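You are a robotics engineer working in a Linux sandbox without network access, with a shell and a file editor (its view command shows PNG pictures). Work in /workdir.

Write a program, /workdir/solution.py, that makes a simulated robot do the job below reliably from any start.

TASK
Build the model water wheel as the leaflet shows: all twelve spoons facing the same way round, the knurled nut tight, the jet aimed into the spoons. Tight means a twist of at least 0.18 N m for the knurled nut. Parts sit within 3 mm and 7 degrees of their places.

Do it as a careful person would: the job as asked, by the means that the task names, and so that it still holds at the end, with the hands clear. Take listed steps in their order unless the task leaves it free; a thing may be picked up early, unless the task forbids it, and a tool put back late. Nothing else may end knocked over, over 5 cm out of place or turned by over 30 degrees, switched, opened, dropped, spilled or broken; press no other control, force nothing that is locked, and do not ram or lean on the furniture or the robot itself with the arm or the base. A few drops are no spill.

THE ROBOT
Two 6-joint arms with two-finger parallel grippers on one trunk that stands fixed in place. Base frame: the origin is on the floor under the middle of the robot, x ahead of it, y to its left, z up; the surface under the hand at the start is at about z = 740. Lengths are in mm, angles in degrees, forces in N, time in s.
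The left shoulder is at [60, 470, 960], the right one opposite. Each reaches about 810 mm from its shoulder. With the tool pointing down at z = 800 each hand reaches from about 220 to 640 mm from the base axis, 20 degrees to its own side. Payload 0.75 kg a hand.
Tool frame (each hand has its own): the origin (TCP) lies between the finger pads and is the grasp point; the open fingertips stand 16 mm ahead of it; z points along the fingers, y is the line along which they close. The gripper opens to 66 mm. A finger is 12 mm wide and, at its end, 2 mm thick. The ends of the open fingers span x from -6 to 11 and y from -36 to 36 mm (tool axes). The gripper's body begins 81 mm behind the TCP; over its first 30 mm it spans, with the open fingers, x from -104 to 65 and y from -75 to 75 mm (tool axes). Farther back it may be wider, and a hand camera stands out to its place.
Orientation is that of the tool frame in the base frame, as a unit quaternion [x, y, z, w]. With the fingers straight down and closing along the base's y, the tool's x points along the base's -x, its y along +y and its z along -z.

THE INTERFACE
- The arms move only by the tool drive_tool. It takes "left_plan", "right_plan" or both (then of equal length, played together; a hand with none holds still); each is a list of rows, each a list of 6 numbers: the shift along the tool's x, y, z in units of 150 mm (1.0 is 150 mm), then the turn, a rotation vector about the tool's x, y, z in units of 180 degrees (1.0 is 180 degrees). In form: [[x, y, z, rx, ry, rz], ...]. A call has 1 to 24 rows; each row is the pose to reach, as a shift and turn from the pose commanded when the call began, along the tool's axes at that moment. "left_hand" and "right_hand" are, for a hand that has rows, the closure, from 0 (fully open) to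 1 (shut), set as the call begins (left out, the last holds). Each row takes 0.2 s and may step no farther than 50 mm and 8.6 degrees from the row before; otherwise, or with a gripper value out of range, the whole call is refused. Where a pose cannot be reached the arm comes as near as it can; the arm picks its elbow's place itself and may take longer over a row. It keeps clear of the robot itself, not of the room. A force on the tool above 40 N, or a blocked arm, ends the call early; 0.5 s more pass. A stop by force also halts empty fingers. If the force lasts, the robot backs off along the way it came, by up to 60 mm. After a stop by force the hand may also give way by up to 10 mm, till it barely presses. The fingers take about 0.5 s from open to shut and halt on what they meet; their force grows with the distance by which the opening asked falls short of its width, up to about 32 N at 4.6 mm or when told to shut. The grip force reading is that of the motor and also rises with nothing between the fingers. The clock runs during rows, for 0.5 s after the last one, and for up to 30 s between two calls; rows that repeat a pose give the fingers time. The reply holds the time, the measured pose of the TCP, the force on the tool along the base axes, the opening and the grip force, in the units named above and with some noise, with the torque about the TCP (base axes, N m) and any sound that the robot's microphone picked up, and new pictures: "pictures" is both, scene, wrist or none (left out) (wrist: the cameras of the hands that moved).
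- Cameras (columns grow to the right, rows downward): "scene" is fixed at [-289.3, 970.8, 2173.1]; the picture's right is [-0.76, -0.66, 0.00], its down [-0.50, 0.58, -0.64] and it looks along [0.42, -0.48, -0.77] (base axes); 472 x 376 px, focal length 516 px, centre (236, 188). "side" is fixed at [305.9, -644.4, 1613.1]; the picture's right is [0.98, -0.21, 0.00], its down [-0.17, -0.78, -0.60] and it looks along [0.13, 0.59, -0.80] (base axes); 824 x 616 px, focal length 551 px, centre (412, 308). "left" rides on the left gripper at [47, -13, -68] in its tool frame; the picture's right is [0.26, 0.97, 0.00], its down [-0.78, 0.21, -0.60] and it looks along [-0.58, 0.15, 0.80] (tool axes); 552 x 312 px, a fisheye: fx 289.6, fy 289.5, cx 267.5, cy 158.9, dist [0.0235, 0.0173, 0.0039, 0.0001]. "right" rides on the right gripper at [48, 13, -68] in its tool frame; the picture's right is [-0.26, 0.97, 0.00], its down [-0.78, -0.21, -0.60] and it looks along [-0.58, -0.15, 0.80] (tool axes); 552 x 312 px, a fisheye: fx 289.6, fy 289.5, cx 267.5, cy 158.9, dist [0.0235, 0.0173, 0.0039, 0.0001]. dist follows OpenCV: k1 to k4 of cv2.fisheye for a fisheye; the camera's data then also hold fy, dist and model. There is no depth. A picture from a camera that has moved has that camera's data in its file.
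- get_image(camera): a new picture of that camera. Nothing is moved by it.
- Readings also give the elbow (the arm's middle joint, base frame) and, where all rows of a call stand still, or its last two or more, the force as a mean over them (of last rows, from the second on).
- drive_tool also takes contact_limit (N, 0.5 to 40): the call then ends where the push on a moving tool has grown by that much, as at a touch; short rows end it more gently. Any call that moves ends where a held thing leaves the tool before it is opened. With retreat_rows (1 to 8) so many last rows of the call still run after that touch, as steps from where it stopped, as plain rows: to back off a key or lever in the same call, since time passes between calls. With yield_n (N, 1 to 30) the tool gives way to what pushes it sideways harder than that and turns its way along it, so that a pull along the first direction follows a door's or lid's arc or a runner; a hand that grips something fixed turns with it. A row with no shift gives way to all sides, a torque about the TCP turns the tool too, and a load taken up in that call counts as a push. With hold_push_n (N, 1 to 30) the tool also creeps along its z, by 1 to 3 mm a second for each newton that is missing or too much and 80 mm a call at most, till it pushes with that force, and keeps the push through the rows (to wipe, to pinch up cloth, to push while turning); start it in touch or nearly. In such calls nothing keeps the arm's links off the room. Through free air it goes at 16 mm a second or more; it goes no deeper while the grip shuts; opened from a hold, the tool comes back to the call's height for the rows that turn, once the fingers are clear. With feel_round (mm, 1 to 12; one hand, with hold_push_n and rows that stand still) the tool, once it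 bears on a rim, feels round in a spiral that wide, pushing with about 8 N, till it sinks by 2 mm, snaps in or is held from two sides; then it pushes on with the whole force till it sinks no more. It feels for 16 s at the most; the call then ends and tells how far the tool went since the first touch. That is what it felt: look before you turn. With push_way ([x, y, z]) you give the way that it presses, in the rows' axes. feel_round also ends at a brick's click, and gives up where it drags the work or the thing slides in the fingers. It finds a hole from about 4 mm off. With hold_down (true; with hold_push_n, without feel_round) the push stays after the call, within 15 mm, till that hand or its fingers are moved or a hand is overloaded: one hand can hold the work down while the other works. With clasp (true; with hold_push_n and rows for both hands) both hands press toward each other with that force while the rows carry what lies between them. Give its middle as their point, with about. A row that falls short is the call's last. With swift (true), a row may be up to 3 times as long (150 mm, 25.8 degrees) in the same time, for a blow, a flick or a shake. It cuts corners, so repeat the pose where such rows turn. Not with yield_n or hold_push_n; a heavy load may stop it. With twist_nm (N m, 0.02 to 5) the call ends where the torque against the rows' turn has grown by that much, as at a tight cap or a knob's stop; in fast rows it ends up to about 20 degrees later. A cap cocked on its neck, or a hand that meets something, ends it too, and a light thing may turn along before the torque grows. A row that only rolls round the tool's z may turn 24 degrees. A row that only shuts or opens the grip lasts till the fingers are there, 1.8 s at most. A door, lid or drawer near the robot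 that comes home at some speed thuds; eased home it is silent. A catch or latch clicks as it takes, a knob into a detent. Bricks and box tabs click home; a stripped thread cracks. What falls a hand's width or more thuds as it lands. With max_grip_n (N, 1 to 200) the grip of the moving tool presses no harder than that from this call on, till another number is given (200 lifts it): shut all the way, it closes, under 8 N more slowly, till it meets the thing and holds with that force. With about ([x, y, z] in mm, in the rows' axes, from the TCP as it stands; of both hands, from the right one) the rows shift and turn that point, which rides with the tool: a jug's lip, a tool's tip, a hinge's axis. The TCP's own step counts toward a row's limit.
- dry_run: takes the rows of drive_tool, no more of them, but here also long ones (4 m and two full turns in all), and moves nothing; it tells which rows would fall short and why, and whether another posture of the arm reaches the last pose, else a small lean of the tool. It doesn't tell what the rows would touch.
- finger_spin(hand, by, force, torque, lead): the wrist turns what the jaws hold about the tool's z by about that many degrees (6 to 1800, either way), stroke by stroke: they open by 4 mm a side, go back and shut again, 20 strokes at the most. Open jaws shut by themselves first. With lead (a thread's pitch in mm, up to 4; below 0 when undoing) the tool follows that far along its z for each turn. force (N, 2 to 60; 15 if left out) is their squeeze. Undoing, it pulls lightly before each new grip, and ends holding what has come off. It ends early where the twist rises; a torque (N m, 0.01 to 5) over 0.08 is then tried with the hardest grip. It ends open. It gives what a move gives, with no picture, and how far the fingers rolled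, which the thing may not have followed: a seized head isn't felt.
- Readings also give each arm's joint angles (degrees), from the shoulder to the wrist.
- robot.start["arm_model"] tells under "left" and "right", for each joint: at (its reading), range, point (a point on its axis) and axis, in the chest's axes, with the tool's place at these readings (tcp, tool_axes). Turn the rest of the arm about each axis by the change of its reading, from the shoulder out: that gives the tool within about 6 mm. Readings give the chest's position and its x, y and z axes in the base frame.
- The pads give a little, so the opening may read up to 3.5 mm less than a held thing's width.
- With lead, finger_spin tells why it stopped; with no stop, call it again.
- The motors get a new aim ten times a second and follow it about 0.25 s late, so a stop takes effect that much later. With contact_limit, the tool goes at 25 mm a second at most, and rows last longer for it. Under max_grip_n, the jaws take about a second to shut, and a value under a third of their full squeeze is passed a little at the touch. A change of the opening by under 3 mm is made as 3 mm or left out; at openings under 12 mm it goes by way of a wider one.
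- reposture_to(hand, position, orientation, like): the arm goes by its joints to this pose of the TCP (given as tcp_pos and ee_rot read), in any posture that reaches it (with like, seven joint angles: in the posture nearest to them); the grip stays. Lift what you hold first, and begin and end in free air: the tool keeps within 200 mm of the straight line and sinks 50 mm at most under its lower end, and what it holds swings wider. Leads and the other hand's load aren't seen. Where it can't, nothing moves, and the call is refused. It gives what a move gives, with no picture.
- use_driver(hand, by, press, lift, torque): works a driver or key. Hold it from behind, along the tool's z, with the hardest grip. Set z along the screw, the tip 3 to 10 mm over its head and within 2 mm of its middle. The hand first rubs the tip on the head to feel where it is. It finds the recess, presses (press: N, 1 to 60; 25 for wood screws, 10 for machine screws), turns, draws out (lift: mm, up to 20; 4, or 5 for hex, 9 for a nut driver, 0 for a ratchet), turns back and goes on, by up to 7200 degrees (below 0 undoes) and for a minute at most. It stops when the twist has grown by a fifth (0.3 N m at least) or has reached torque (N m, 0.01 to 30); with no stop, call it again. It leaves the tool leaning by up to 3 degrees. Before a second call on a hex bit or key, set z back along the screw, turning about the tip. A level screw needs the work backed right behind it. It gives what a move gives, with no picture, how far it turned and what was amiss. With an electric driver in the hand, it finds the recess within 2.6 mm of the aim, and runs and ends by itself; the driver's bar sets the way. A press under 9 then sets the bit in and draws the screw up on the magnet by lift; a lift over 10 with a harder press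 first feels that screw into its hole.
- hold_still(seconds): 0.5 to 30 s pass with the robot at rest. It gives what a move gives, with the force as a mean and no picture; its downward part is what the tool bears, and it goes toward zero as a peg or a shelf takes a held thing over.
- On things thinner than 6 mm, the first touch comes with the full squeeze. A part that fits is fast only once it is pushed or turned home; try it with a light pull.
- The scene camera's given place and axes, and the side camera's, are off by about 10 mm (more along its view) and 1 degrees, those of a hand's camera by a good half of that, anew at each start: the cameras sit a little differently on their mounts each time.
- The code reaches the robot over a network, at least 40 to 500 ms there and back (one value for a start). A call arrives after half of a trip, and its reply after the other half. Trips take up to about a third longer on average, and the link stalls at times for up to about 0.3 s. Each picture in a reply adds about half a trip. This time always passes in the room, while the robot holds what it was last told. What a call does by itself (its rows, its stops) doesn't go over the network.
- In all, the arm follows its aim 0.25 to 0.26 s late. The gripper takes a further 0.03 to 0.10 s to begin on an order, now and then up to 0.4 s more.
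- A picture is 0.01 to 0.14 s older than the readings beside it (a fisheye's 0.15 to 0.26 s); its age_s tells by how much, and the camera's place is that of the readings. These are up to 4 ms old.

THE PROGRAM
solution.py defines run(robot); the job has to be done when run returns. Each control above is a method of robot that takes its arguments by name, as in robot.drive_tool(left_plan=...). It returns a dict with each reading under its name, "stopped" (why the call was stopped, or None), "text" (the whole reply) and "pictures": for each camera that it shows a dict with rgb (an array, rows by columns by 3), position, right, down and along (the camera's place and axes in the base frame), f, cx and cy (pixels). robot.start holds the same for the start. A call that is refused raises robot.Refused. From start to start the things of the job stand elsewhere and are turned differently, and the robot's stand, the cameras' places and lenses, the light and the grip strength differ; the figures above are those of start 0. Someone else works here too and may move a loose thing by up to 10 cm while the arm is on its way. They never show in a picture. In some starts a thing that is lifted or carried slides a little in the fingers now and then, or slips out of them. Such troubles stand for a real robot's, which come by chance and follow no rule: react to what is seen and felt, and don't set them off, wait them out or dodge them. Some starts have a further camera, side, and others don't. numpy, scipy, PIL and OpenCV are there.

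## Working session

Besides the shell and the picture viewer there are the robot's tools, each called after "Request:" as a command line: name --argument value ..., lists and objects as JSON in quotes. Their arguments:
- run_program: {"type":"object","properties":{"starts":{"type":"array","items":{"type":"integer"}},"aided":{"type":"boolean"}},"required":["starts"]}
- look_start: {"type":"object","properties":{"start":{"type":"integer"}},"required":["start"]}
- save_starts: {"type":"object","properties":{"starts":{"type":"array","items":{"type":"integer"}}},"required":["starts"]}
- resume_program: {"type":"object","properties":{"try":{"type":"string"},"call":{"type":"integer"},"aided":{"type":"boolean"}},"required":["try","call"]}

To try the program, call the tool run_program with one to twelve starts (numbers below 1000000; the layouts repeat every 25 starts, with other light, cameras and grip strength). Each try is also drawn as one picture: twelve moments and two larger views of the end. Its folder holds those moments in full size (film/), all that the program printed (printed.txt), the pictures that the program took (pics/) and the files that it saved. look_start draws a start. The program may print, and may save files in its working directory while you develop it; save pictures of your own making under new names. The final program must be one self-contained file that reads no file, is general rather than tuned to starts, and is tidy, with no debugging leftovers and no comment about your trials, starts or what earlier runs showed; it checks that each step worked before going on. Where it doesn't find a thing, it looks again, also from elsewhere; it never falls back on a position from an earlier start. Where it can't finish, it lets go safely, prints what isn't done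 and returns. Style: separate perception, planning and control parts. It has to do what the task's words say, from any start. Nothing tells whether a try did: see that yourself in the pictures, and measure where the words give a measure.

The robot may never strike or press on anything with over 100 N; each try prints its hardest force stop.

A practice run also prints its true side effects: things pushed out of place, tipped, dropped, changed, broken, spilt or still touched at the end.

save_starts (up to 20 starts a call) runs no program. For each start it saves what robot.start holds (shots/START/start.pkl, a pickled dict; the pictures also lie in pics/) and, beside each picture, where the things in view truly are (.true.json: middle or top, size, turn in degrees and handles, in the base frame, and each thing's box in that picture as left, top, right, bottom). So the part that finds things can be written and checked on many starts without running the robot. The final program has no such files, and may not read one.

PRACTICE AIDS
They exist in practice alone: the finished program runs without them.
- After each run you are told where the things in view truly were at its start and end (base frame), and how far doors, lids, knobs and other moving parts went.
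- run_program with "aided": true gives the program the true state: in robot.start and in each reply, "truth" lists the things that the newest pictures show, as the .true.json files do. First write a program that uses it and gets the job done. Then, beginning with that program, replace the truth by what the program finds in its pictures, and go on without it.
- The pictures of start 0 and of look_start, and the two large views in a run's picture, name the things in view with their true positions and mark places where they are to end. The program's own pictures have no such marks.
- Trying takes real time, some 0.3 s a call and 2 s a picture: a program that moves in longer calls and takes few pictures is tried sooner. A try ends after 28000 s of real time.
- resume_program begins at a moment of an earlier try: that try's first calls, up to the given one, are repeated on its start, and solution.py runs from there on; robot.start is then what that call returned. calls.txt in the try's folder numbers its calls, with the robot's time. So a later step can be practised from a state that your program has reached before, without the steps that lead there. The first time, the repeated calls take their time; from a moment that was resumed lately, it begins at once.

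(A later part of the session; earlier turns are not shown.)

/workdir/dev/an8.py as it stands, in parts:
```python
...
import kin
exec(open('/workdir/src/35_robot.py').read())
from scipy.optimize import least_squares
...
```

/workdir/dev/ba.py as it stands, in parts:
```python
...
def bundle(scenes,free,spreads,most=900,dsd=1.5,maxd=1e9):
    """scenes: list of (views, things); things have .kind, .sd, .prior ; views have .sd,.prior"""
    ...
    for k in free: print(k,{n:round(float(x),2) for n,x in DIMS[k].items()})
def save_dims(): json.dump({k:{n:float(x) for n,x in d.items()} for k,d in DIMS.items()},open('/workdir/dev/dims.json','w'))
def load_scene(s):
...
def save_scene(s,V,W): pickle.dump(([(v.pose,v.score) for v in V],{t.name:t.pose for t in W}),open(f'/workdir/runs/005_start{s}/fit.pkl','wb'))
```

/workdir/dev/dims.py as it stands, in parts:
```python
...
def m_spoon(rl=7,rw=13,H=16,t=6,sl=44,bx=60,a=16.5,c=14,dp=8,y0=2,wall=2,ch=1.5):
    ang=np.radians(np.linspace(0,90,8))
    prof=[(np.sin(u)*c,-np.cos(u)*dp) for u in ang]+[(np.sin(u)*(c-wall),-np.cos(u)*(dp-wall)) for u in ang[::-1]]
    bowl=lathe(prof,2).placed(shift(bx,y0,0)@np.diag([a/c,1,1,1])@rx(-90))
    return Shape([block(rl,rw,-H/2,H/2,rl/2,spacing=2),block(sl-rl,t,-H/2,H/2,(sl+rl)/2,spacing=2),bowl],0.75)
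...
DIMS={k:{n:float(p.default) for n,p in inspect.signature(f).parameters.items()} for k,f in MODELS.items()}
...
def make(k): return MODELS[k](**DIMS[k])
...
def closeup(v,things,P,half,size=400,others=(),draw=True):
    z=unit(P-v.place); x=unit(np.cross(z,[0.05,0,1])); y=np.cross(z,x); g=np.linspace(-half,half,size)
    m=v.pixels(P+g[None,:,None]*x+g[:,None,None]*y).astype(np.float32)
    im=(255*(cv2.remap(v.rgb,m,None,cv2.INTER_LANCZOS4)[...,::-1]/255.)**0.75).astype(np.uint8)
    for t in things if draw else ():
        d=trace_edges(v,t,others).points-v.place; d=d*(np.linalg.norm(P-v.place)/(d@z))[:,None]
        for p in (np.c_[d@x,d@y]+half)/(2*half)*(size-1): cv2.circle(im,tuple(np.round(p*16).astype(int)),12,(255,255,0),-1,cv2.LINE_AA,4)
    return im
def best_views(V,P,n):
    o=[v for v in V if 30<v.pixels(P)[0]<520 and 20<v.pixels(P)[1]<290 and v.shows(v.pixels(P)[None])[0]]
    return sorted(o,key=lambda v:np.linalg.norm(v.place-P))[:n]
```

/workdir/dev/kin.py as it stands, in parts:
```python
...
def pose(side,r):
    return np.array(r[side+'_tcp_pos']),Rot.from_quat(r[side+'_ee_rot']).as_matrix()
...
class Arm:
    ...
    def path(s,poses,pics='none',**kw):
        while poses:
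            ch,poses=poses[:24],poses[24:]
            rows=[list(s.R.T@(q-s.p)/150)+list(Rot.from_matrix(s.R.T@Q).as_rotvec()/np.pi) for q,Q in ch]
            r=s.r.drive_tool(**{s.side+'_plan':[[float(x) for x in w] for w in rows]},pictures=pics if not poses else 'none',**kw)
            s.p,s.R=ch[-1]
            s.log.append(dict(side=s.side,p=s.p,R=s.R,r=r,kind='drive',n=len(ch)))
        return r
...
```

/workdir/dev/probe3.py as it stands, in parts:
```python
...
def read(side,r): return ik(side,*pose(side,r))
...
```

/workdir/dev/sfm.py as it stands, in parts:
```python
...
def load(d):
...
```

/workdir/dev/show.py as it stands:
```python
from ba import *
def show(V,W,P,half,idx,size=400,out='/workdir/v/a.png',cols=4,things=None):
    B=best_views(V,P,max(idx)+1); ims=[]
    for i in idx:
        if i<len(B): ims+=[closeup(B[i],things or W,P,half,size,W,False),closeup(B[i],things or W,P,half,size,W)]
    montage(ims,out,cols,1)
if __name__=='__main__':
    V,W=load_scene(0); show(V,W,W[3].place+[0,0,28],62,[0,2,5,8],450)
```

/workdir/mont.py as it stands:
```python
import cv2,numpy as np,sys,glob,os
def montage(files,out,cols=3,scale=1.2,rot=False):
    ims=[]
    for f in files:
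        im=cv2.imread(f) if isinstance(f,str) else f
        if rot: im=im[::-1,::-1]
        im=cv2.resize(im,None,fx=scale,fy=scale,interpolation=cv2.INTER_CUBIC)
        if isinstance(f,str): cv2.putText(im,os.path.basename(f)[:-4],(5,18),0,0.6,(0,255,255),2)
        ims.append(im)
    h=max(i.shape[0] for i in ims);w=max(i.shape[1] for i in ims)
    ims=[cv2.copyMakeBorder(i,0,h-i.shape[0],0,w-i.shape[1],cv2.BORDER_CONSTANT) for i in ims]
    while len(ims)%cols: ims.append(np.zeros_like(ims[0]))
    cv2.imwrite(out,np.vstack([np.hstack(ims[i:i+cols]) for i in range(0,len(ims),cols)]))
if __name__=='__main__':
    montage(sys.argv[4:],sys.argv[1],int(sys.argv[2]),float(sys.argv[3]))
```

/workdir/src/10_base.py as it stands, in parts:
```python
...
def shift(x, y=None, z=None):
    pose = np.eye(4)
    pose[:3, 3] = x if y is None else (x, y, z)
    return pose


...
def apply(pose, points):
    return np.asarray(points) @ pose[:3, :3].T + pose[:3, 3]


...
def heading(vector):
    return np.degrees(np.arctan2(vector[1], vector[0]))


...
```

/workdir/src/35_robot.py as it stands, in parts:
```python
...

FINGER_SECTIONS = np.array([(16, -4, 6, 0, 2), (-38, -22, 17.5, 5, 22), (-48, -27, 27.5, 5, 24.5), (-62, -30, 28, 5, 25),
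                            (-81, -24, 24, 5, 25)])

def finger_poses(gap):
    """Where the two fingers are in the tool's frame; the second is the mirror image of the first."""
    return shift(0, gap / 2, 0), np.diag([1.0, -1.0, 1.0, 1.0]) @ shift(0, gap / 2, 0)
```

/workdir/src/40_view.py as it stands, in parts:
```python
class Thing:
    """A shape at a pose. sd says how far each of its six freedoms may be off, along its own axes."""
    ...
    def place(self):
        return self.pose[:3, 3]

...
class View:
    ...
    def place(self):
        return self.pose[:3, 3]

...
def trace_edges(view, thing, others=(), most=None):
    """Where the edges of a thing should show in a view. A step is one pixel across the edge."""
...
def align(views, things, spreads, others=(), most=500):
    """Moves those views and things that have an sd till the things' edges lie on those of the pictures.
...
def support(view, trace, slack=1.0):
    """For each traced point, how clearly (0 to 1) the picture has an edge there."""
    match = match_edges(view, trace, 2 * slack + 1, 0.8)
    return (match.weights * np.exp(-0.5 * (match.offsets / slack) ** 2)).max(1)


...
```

View /workdir/v/a.png

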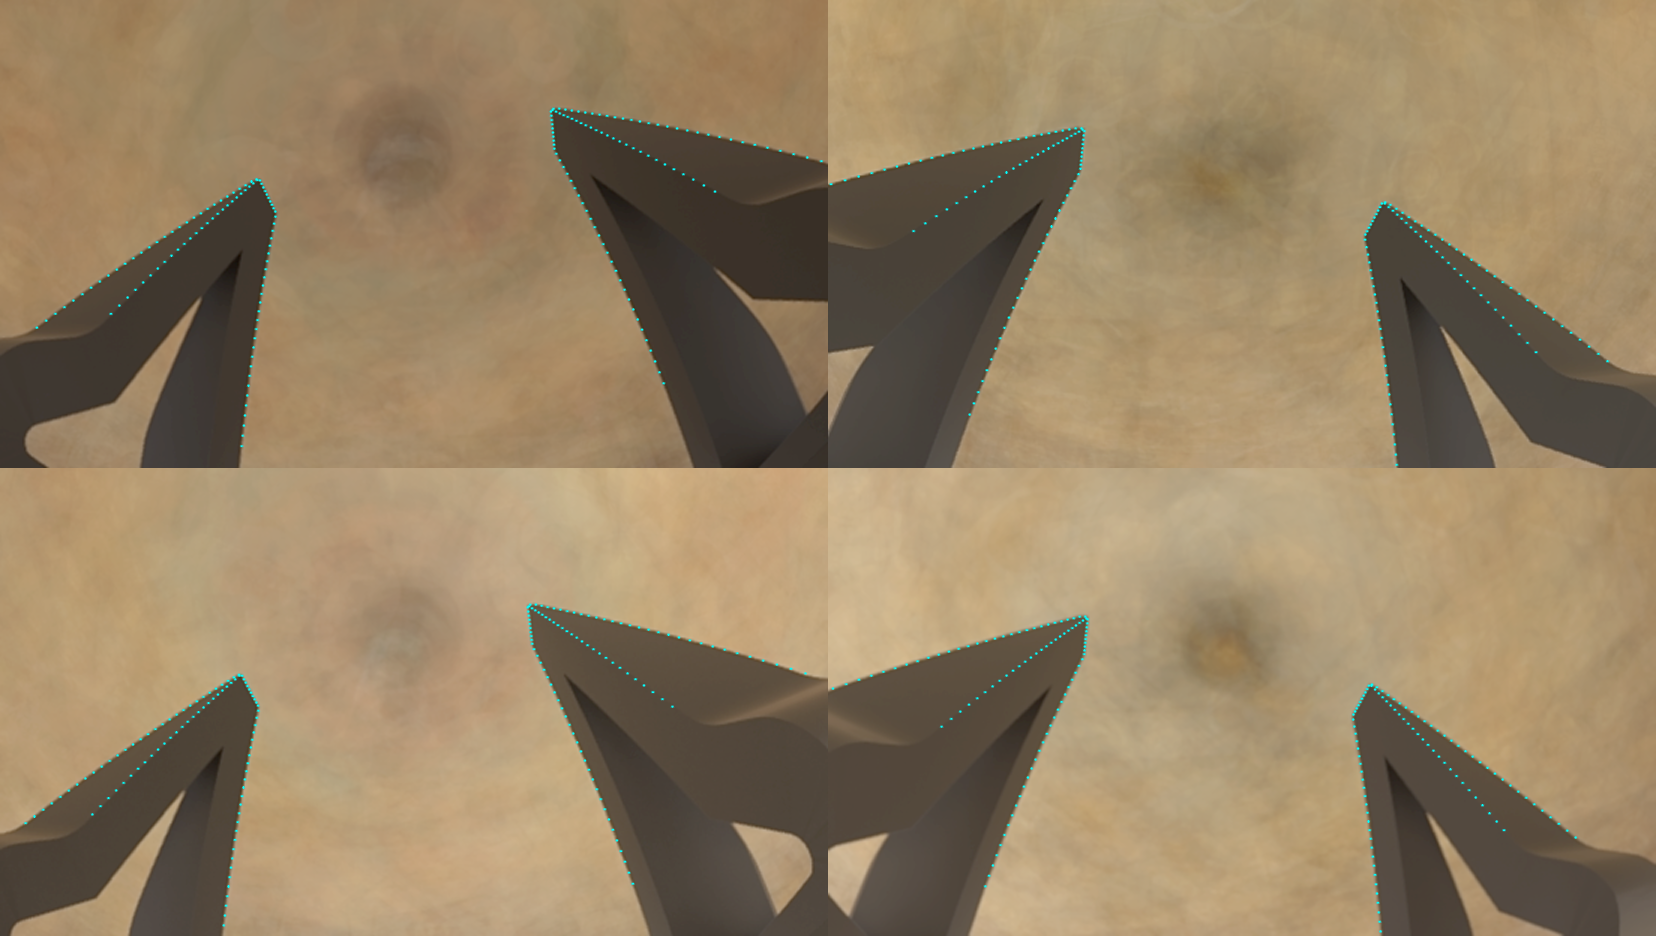

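```bash
cd /workdir; export OMP_NUM_THREADS=1 OPENBLAS_NUM_THREADS=1
python3 - <<'E'
s=open('src/35_robot.py').read()
a=s.index('FINGER_SECTIONS');b=s.index('def finger_poses')
s=s[:a]+'''FINGER_SECTIONS = np.array([(15.15, -1.43, 8.59, 0.16, 1.39), (-36, -20.1, 18.42, 5.4, 25), (-47, -25, 28.5, 6, 28),
                            (-62, -29, 29, 6, 28.5), (-81, -24, 24, 6, 28.5)])


'''+s[b:]
open('src/35_robot.py','w').write(s)
s=open('dev/dims.py').read()
s=s.replace("shift(bx,y0,0)@np.diag([a/c,1,1,1])@rx(-90)","shift(bx,-y0,0)@np.diag([a/c,1,1,1])@rx(90)")
open('dev/dims.py','w').write(s)
import json
D=json.load(open('dev/dims.json')); D['rack'].update(pw=4,py=6.3,ph=12.5); json.dump(D,open('dev/dims.json','w'))
E
cat > dev/an9.py <<'E'
from ba import *
S={k:make(k) for k in('spoon','washer','nut','pulley','nozzle')}
P={0:dict(washer=(407,-337),nut=(400,-438),pulley=(660,-355),nozzle=(575,-372)),5:dict(washer=(397,-487),nut=(335,-422),pulley=(585,-425),nozzle=(498,-495)),12:dict(washer=(280,-318),nut=(325,-388),pulley=(650,-350),nozzle=(463,-440))}
def sc(B,t,W): return np.mean([(support(v,trace_edges(v,t,W,200),1.0)-.35).sum() for v in B if len(trace_edges(v,t,W,200).ids)] or [0])
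def settle(kind,c,rots,V,W):
    B=[v for v in best_views(V,c,40) if np.linalg.norm(v.place-c)>150][:5]; res=[]
    for v in B: v.sd=None
    for R in rots:
        t=Thing(S[kind],shift(c)@R@shift(-S[kind].centre),np.array([8,8,8,15,15,15.])); align(B,[t],[8,5,3],(),120); res.append((sc(B,t,()),t))
    res=[t for _,t in sorted(res,key=lambda x:-x[0])[:4]]
    for t in res: align(B,[t],[3,2,1.5],W,200)
    t=max(res,key=lambda t:sc(B,t,W)); t.kind=kind; return t
for s in(0,5,12):
    V,W=load_scene(s); W=W[:5]; n=0; new=[]
    for k,xy in P[s].items():
        rots={'pulley':[rz(a) for a in(0,22,45,67)],'nozzle':[rz(a)@r for a in range(0,360,30) for r in(rx(90),rx(-90),rx(0),rx(180),ry(60),ry(-60))]}.get(k,[rz(0),rx(15),ry(15),rx(-15),ry(-15)])
        t=settle(k,np.array([*xy,756.]),rots,V,W); t.name=k; new.append(t)
    T={tuple(t['centre']):t for f in('side','scene','left') if os.path.exists(p:=f'/workdir/shots/{s}/pics/000_{f}.true.json') for t in json.load(open(p))['things'] if 'spoon' in t['name']}
    for c,x in T.items():
        t=settle('spoon',np.array(c),[rz(x['yaw']+a)@rx(r) for a in(0,180) for r in(0,90,180,270)],V,W); t.name=f'spoon{n}';n+=1; new.append(t)
        print(s,t.name,c,x['yaw'],x['tilt'],x['size'],apply(t.pose,S['spoon'].centre),heading(t.pose[:3,0]).round(),t.pose[2,:3])
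    save_scene(s,V,W+new)
E
time python3 dev/an9.py
cat > dev/an10.py <<'E'
from show import *
ims=[]
for s in(0,5,12):
    V,W=load_scene(s)
    for t in W[5:9]+W[9:21:6]:
        P=apply(t.pose,t.shape.centre); B=best_views(V,P,4)
        ims+=[closeup(B[1],[t],P,t.shape.radius+5,300,W,d) for d in(0,1)]
montage(ims,'/workdir/v/a.png',6,1)
E
python3 dev/an10.py
```

```text
0 spoon0 (385.0, 480.0, 746.0) 57.0 90 [76.0, 13.0, 28.0] [385.53 480.08 747.02] 56.0 [ 0.05 -0.98 -0.19]
0 spoon1 (360.0, 387.0, 753.0) -176.0 90 [76.0, 13.0, 28.0] [360.29 387.67 752.85] -174.0 [-0.05 -1.    0.02]
0 spoon2 (640.0, 447.0, 753.0) -52.0 90 [76.0, 13.0, 28.0] [639.77 447.19 753.19] -52.0 [ 0.22 -0.97  0.05]
0 spoon3 (473.0, 161.0, 745.0) -5.0 90 [76.0, 13.0, 28.0] [473.4  161.22 742.9 ] -5.0 [-0.05  1.   -0.08]
0 spoon4 (314.0, 449.0, 746.0) 99.0 90 [76.0, 13.0, 28.0] [314.62 449.28 747.71] 100.0 [ 0.04 -1.   -0.04]
0 spoon5 (471.0, 332.0, 756.0) -85.0 90 [76.0, 13.0, 28.0] [470.42 332.28 756.11] -84.0 [ 0.05 -1.    0.08]
0 spoon6 (581.0, 443.0, 753.0) -76.0 90 [76.0, 13.0, 28.0] [581.05 443.58 753.49] -76.0 [ 0.24 -0.97  0.1 ]
0 spoon7 (552.0, 370.0, 764.0) 0.0 0 [76.0, 13.0, 28.0] [551.08 369.34 763.43] -1.0 [ 0.02 -0.04  1.  ]
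0 spoon8 (552.0, 330.0, 764.0) 0.0 0 [76.0, 13.0, 28.0] [551.2  330.15 763.44] -1.0 [0.03 0.04 1.  ]
0 spoon9 (499.0, 422.0, 755.0) -91.0 90 [76.0, 13.0, 28.0] [498.94 422.81 754.86] -90.0 [ 0.14 -0.99  0.07]
0 spoon10 (552.0, 250.0, 764.0) 0.0 0 [76.0, 13.0, 28.0] [551.05 249.12 763.3 ] -1.0 [ 0.01 -0.1   1.  ]
0 spoon11 (324.0, 285.0, 746.0) 127.0 90 [76.0, 13.0, 28.0] [324.79 285.03 746.44] 126.0 [ 0.02 -1.   -0.06]
5 spoon0 (292.0, 379.0, 753.0) -98.0 90 [76.0, 13.0, 28.0] [291.23 380.25 754.17] -96.0 [ 0.21 -0.98  0.03]
5 spoon1 (353.0, 305.0, 764.0) 9.0 0 [76.0, 13.0, 28.0] [353.36 305.05 762.64] 8.0 [ 0.01 -0.02  1.  ]
5 spoon2 (359.0, 266.0, 764.0) 9.0 0 [76.0, 13.0, 28.0] [359.47 265.13 763.89] 7.0 [ 0.03 -0.01  1.  ]
5 spoon3 (282.0, 261.0, 750.0) -73.0 28 [76.0, 13.0, 28.0] [281.6  260.11 749.87] -74.0 [ 0.07 -0.45  0.89]
5 spoon4 (371.0, 187.0, 764.0) 9.0 0 [76.0, 13.0, 28.0] [371.24 186.44 763.16] 7.0 [0.02 0.03 1.  ]
5 spoon5 (385.0, 115.0, 752.0) -150.0 119 [76.0, 13.0, 28.0] [385.66 114.88 751.47] -148.0 [-0.15 -0.92 -0.35]
5 spoon6 (363.0, 389.0, 753.0) -49.0 90 [76.0, 13.0, 28.0] [363.25 389.24 753.28] -49.0 [ 0.24 -0.97 -0.01]
5 spoon7 (424.0, 175.0, 756.0) 91.0 90 [76.0, 13.0, 28.0] [424.31 175.04 756.15] 90.0 [ 0.01 -1.   -0.09]
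5 spoon8 (518.0, 203.0, 756.0) -67.0 90 [76.0, 13.0, 28.0] [517.7  203.02 755.25] -67.0 [ 0.02 -1.    0.07]
5 spoon9 (545.0, 405.0, 753.0) -59.0 91 [76.0, 13.0, 28.0] [545.   405.77 752.89] -57.0 [ 0.22 -0.98  0.03]
5 spoon10 (431.0, 398.0, 751.0) 39.0 94 [76.0, 13.0, 28.0] [430.69 399.3  750.41] 38.0 [-0.16 -0.97  0.19]
5 spoon11 (285.0, 111.0, 746.0) 112.0 90 [76.0, 13.0, 28.0] [288.17  99.18 749.05] -79.0 [-0.24  0.95  0.19]
12 spoon0 (322.0, 410.0, 764.0) 0.0 0 [76.0, 13.0, 28.0] [322.08 410.71 763.25] -2.0 [0.02 0.02 1.  ]
12 spoon1 (322.0, 370.0, 764.0) 0.0 0 [76.0, 13.0, 28.0] [321.9  370.65 762.37] -2.0 [0.02 0.   1.  ]
12 spoon2 (322.0, 330.0, 764.0) 0.0 0 [76.0, 13.0, 28.0] [322.23 330.55 762.96] -1.0 [-0.  0.  1.]
12 spoon3 (322.0, 290.0, 764.0) 0.0 0 [76.0, 13.0, 28.0] [321.96 290.34 763.19] -2.0 [0.02 0.   1.  ]
12 spoon4 (305.0, 193.0, 757.0) -4.0 73 [76.0, 13.0, 28.0] [305.61 193.65 757.73] -5.0 [ 0.04 -0.94  0.33]
12 spoon5 (322.0, 210.0, 764.0) 0.0 0 [76.0, 13.0, 28.0] [321.75 210.85 763.92] -3.0 [0.04 0.1  0.99]
12 spoon6 (329.0, 444.0, 751.0) 155.0 71 [76.0, 13.0, 28.0] [330.09 445.66 750.49] 155.0 [-0.16 -0.93  0.34]
12 spoon7 (452.0, 370.0, 764.0) 0.0 0 [76.0, 13.0, 28.0] [451.37 370.8  764.2 ] -2.0 [0.   0.06 1.  ]
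12 spoon8 (413.0, 441.0, 753.0) -133.0 87 [76.0, 13.0, 28.0] [414.04 442.48 753.15] -133.0 [ 0.22 -0.97  0.05]
12 spoon9 (540.0, 475.0, 746.0) -122.0 90 [76.0, 13.0, 28.0] [541.45 475.4  746.42] -121.0 [ 0.03 -1.    0.09]
12 spoon10 (452.0, 250.0, 764.0) 0.0 0 [76.0, 13.0, 28.0] [452.21 250.34 763.42] -2.0 [0.02 0.05 1.  ]
12 spoon11 (411.0, 302.0, 758.0) -163.0 62 [76.0, 13.0, 28.0] [411.14 303.32 757.74] -164.0 [ 0.02 -0.87  0.49]
real	0m19.934s
user	0m19.530s
sys	0m0.380s
```

View /workdir/v/a.png

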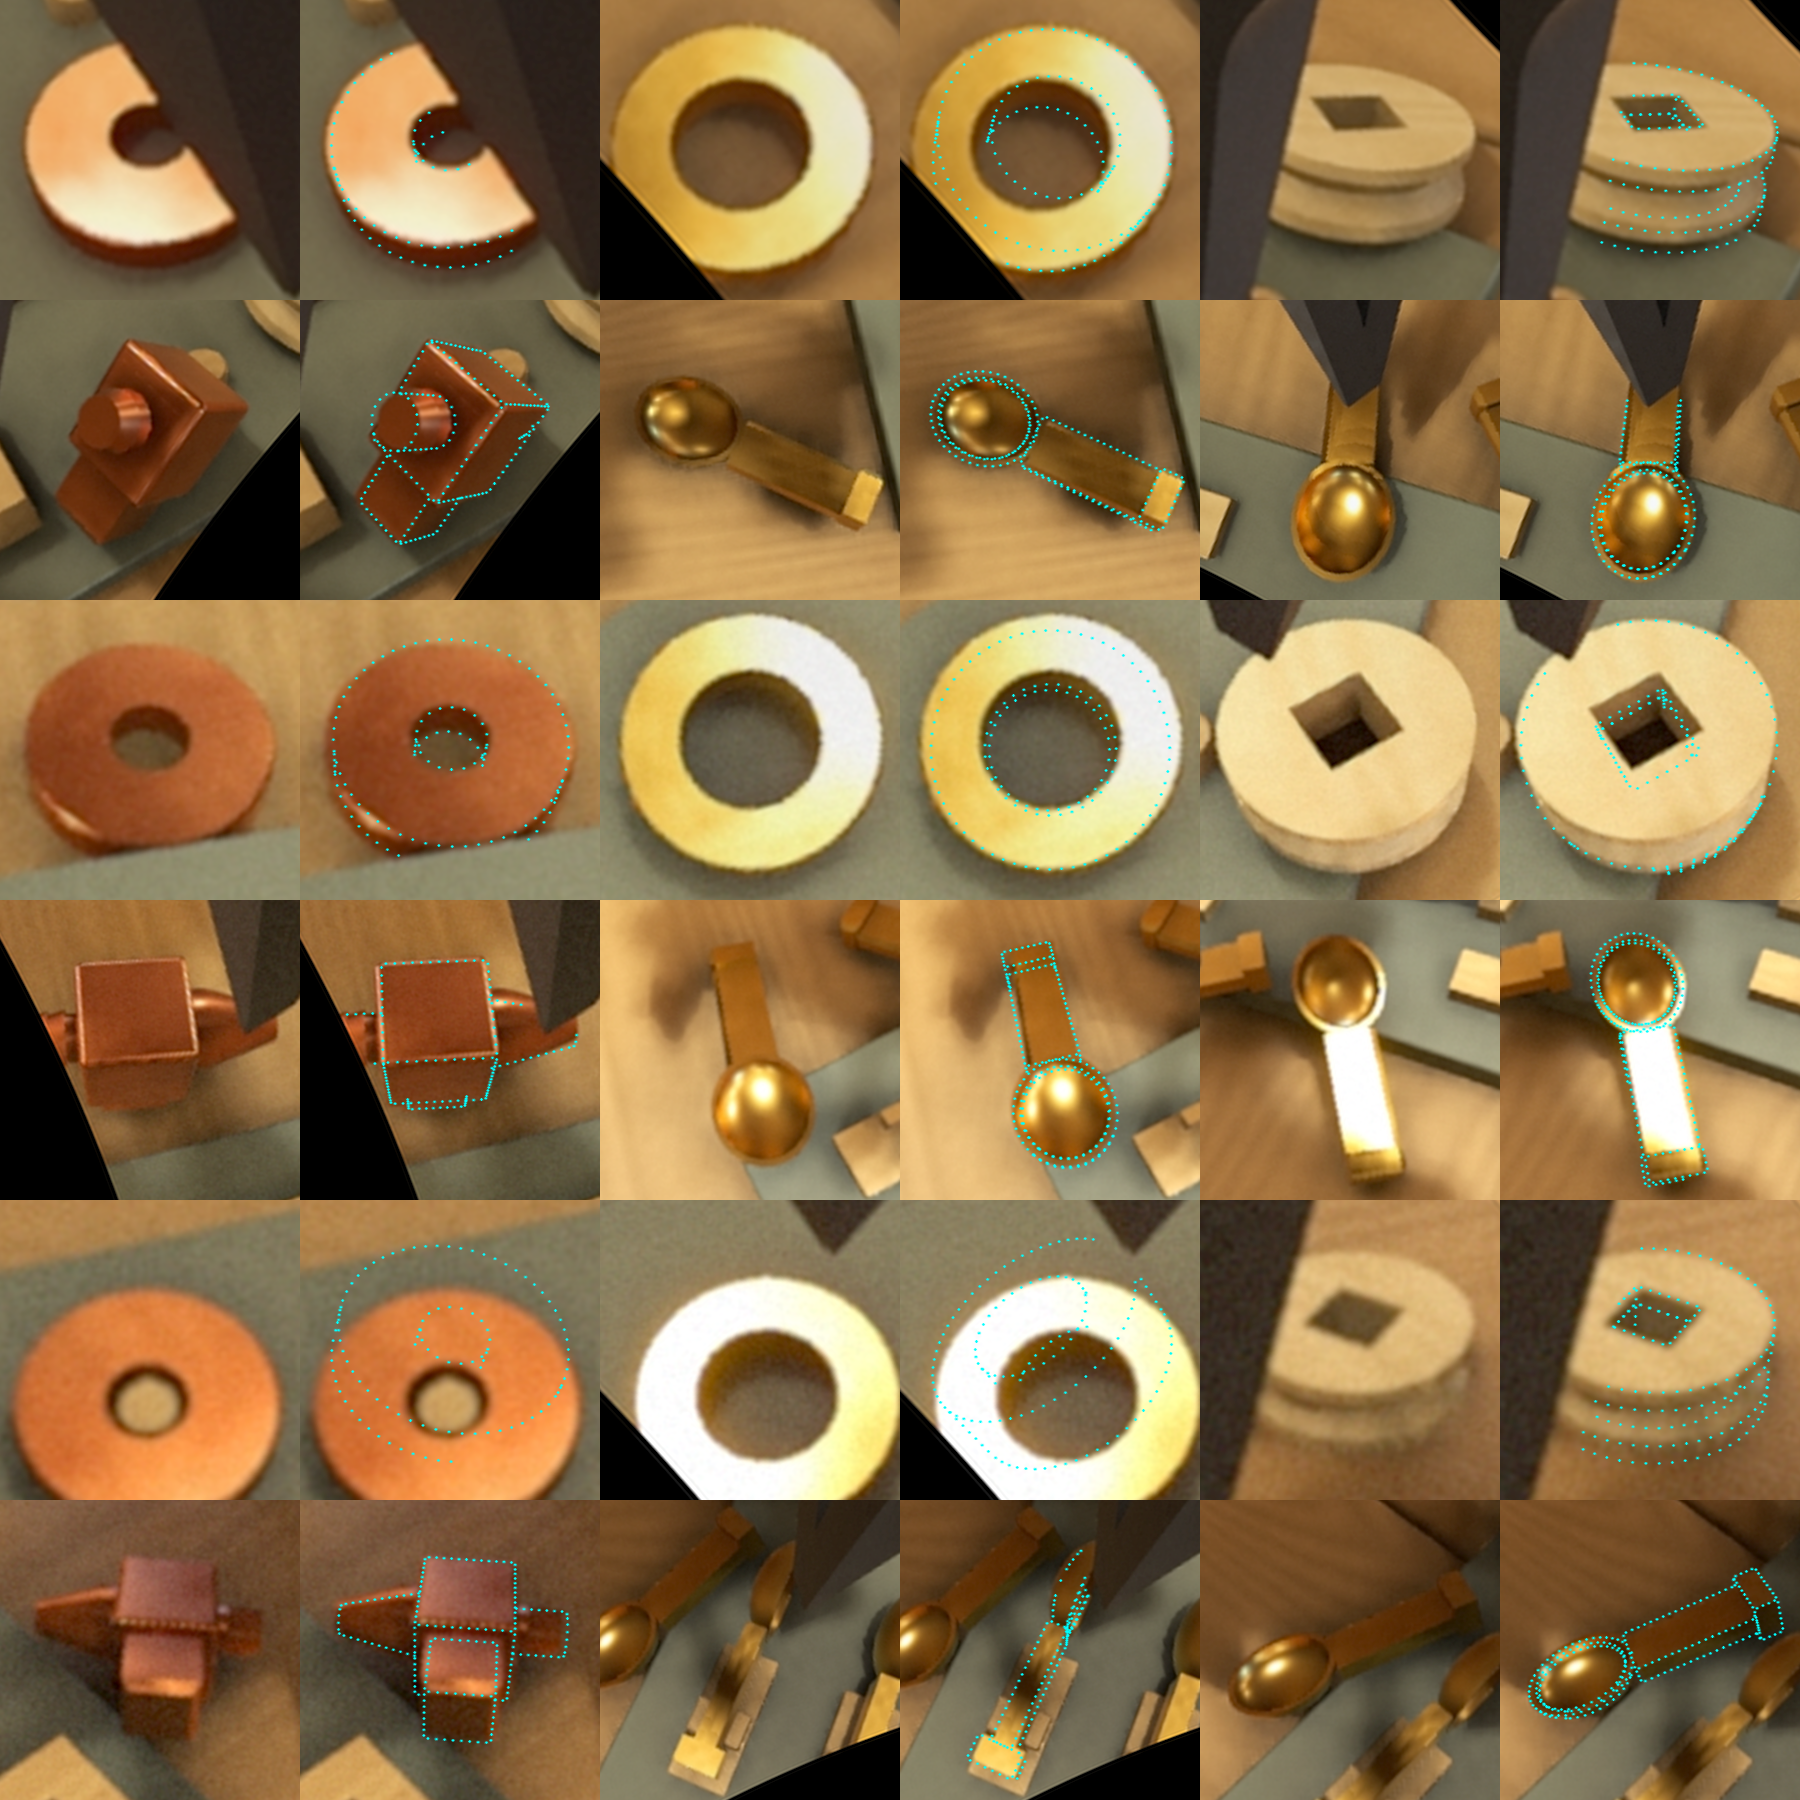

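```bash
cd /workdir; export OMP_NUM_THREADS=1 OPENBLAS_NUM_THREADS=1; cat > dev/an11.py <<'E'
from ba import *
DIMS['nut'].update(R=22.5,bore=12,h=12); DIMS['pulley'].update(h=17,g=4,sq=17.5,R=28); DIMS['washer'].update(R=19,bore=6.2)
sc={s:load_scene(s) for s in(0,5,12)}
for s,(V,W) in sc.items():
    D={t.name:t for t in W}
    if s==12: D['washer'].pose=W[1].pose@shift(-115,-38,14); D['nut'].pose=shift(335,-378,756)
    if s==0: D['nut'].pose=shift(*D['nut'].place[:2],746)
    if s==5: D['nut'].pose=shift(*D['nut'].place[:2],756); W.remove(D['spoon11'])
    for k in('nut','washer','pulley'):
        t=D[k]; B=best_views(V,t.place,20)[4:10]; best=None
        for v in B: v.sd=None
        for d in itertools.product((-8,0,8),(-8,0,8),(0,)):
            u=Thing(t.shape,shift(d)@t.pose,np.array([6,6,4,6,6,15.])); align(B,[u],[8,6,4,3,2],W[:5],150); q=np.mean([support(v,trace_edges(v,u,W[:5])).sum() for v in B if len(trace_edges(v,u,W[:5]).ids)])
            if best is None or q>best[0]: best=(q,u.pose)
        t.pose=best[1]
    for v in V: v.sd=np.array([15,15,15,5,5,5.])
    for t in W:
        t.prior=t.pose
        t.sd=np.array([.3,.3,.01,.01,.01,.5]) if t.kind in('hub','stand','cover') else np.array([20,20,.01,.01,.01,3]) if t.kind in('rack','tray') else np.array([5,5,5,10,10,10.])
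fixed=dict(stand=['L','W','top'],hub=['top'],cover=['top'],rack=['h'],tray=['h'],spoon=['ch'],washer=[],nut=[],pulley=[],nozzle=[])
free={k:[n for n in DIMS[k] if n not in f] for k,f in fixed.items()}
bundle([([v for v in V if v.score>0.3],W) for V,W in sc.values()],free,[2.4,2.4,2,2,1.5,1.5,1.2,1.2,1,1],dsd=2,maxd=330)
save_dims()
for s,(V,W) in sc.items():
    save_scene(s,V,W)
    for t in W[5:9]: print(s,t.name,t.place,t.pose[2,:3])
E
time python3 dev/an11.py | tail -24; python3 dev/an10.py
```

```text
1 {'tray': 0.695, 'stand': 0.686, 'hub': 0.609, 'cover': 0.661, 'washer': 0.677, 'pulley': 0.538, 'nozzle': 0.578, 'nut': 0.69, 'spoon': 0.572, 'rack': 0.551}
1 {'tray': 0.695, 'stand': 0.687, 'hub': 0.608, 'cover': 0.66, 'washer': 0.676, 'pulley': 0.534, 'nozzle': 0.579, 'nut': 0.69, 'spoon': 0.572, 'rack': 0.55}
stand {'L': 240.0, 'W': 260.0, 'h': 19.27, 'r0': 29.68, 'z0': 20.03, 'r1': 21.95, 'z1': 33.15, 'ra': 5.9, 'top': 106.0, 'rt': 3.22, 'zt': 100.61, 'sx': -93.3, 'sy': 104.4, 'so': 39.38, 'si': 18.8, 'sh': 39.03}
hub {'R': 76.3, 'f': 5.78, 'rd': 52.05, 'zd': 21.83, 'nw': 3.36, 'tw': 6.28, 'r0': 34.91, 'r1': 42.54, 'rc': 11.79, 'zc': 37.43, 'rt': 11.79, 'zt': 52.05, 'sq': 16.5, 'top': 69.0, 'bore': 5.99}
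cover {'R': 52.15, 'f': 3.77, 'rb': 23.78, 'top': 16.0, 'bore': 11.97}
rack {'L': 298.36, 'W': 258.69, 'h': 10.0, 'bl': 43.17, 'bw': 18.16, 'bh': 5.62, 'x1': 26.64, 'x0': -103.4, 'pl': 9.76, 'pw': 4.38, 'py': 5.87, 'px': -3.53, 'ph': 12.45}
tray {'L': 299.69, 'W': 259.94, 'h': 10.0, 'hx': 22.27, 'hy': -88.11, 'ho': 40.26, 'hi': 18.62, 'hh': 20.04, 'ax': -44.99, 'ay': -29.88, 'ar': 10.41, 'ah': 8.18, 'bx': -115.27, 'by': -37.8, 'br': 4.93, 'bh': 6.52, 'cx': 105.35, 'cy': -92.01, 'cr': 6.96, 'ch': 8.13}
spoon {'rl': 6.96, 'rw': 11.97, 'H': 13.71, 't': 6.19, 'sl': 43.36, 'bx': 59.5, 'a': 15.83, 'c': 13.64, 'dp': 10.28, 'y0': 3.55, 'wall': 0.04, 'ch': 1.5}
washer {'R': 19.98, 'h': 6.26, 'bore': 6.19}
nut {'R': 22.41, 'h': 10.81, 'bore': 12.06}
pulley {'R': 27.04, 'h': 17.57, 'g': 0.01, 'rg': 11.08, 'sq': 17.35}
nozzle {'a': 24.09, 'b': 25.23, 'h': 28.77, 'p': 18.25, 'pl': 15.98, 'z': 15.59, 'c0': 11.97, 'c1': 3.73, 'cl': 22.34, 's': 5.72, 'sl': 13.13}
0 washer [ 406.24 -337.49  754.69] [-0.  0.  1.]
0 nut [ 402.41 -442.24  746.58] [-0.01  0.01  1.  ]
0 pulley [ 655.98 -359.15  757.25] [-0.22  0.23  0.95]
0 nozzle [ 566.16 -384.6   767.93] [-0.74 -0.01  0.67]
5 washer [ 401.33 -491.59  744.65] [-0.01 -0.    1.  ]
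5 nut [ 342.21 -429.58  756.7 ] [-0. -0.  1.]
5 pulley [ 597.38 -427.09  759.17] [-0. -0.  1.]
5 nozzle [ 499.78 -495.25  758.89] [-0.01  0.    1.  ]
12 washer [ 288.93 -328.14  754.65] [-0.01 -0.    1.  ]
12 nut [ 332.84 -399.57  756.73] [-0. -0.  1.]
12 pulley [ 648.83 -354.61  748.94] [ 0.   -0.01  1.  ]
12 nozzle [ 453.74 -435.58  757.55] [-0.01  0.99 -0.13]
real	1m24.349s
user	1m15.659s
sys	0m8.446s
```

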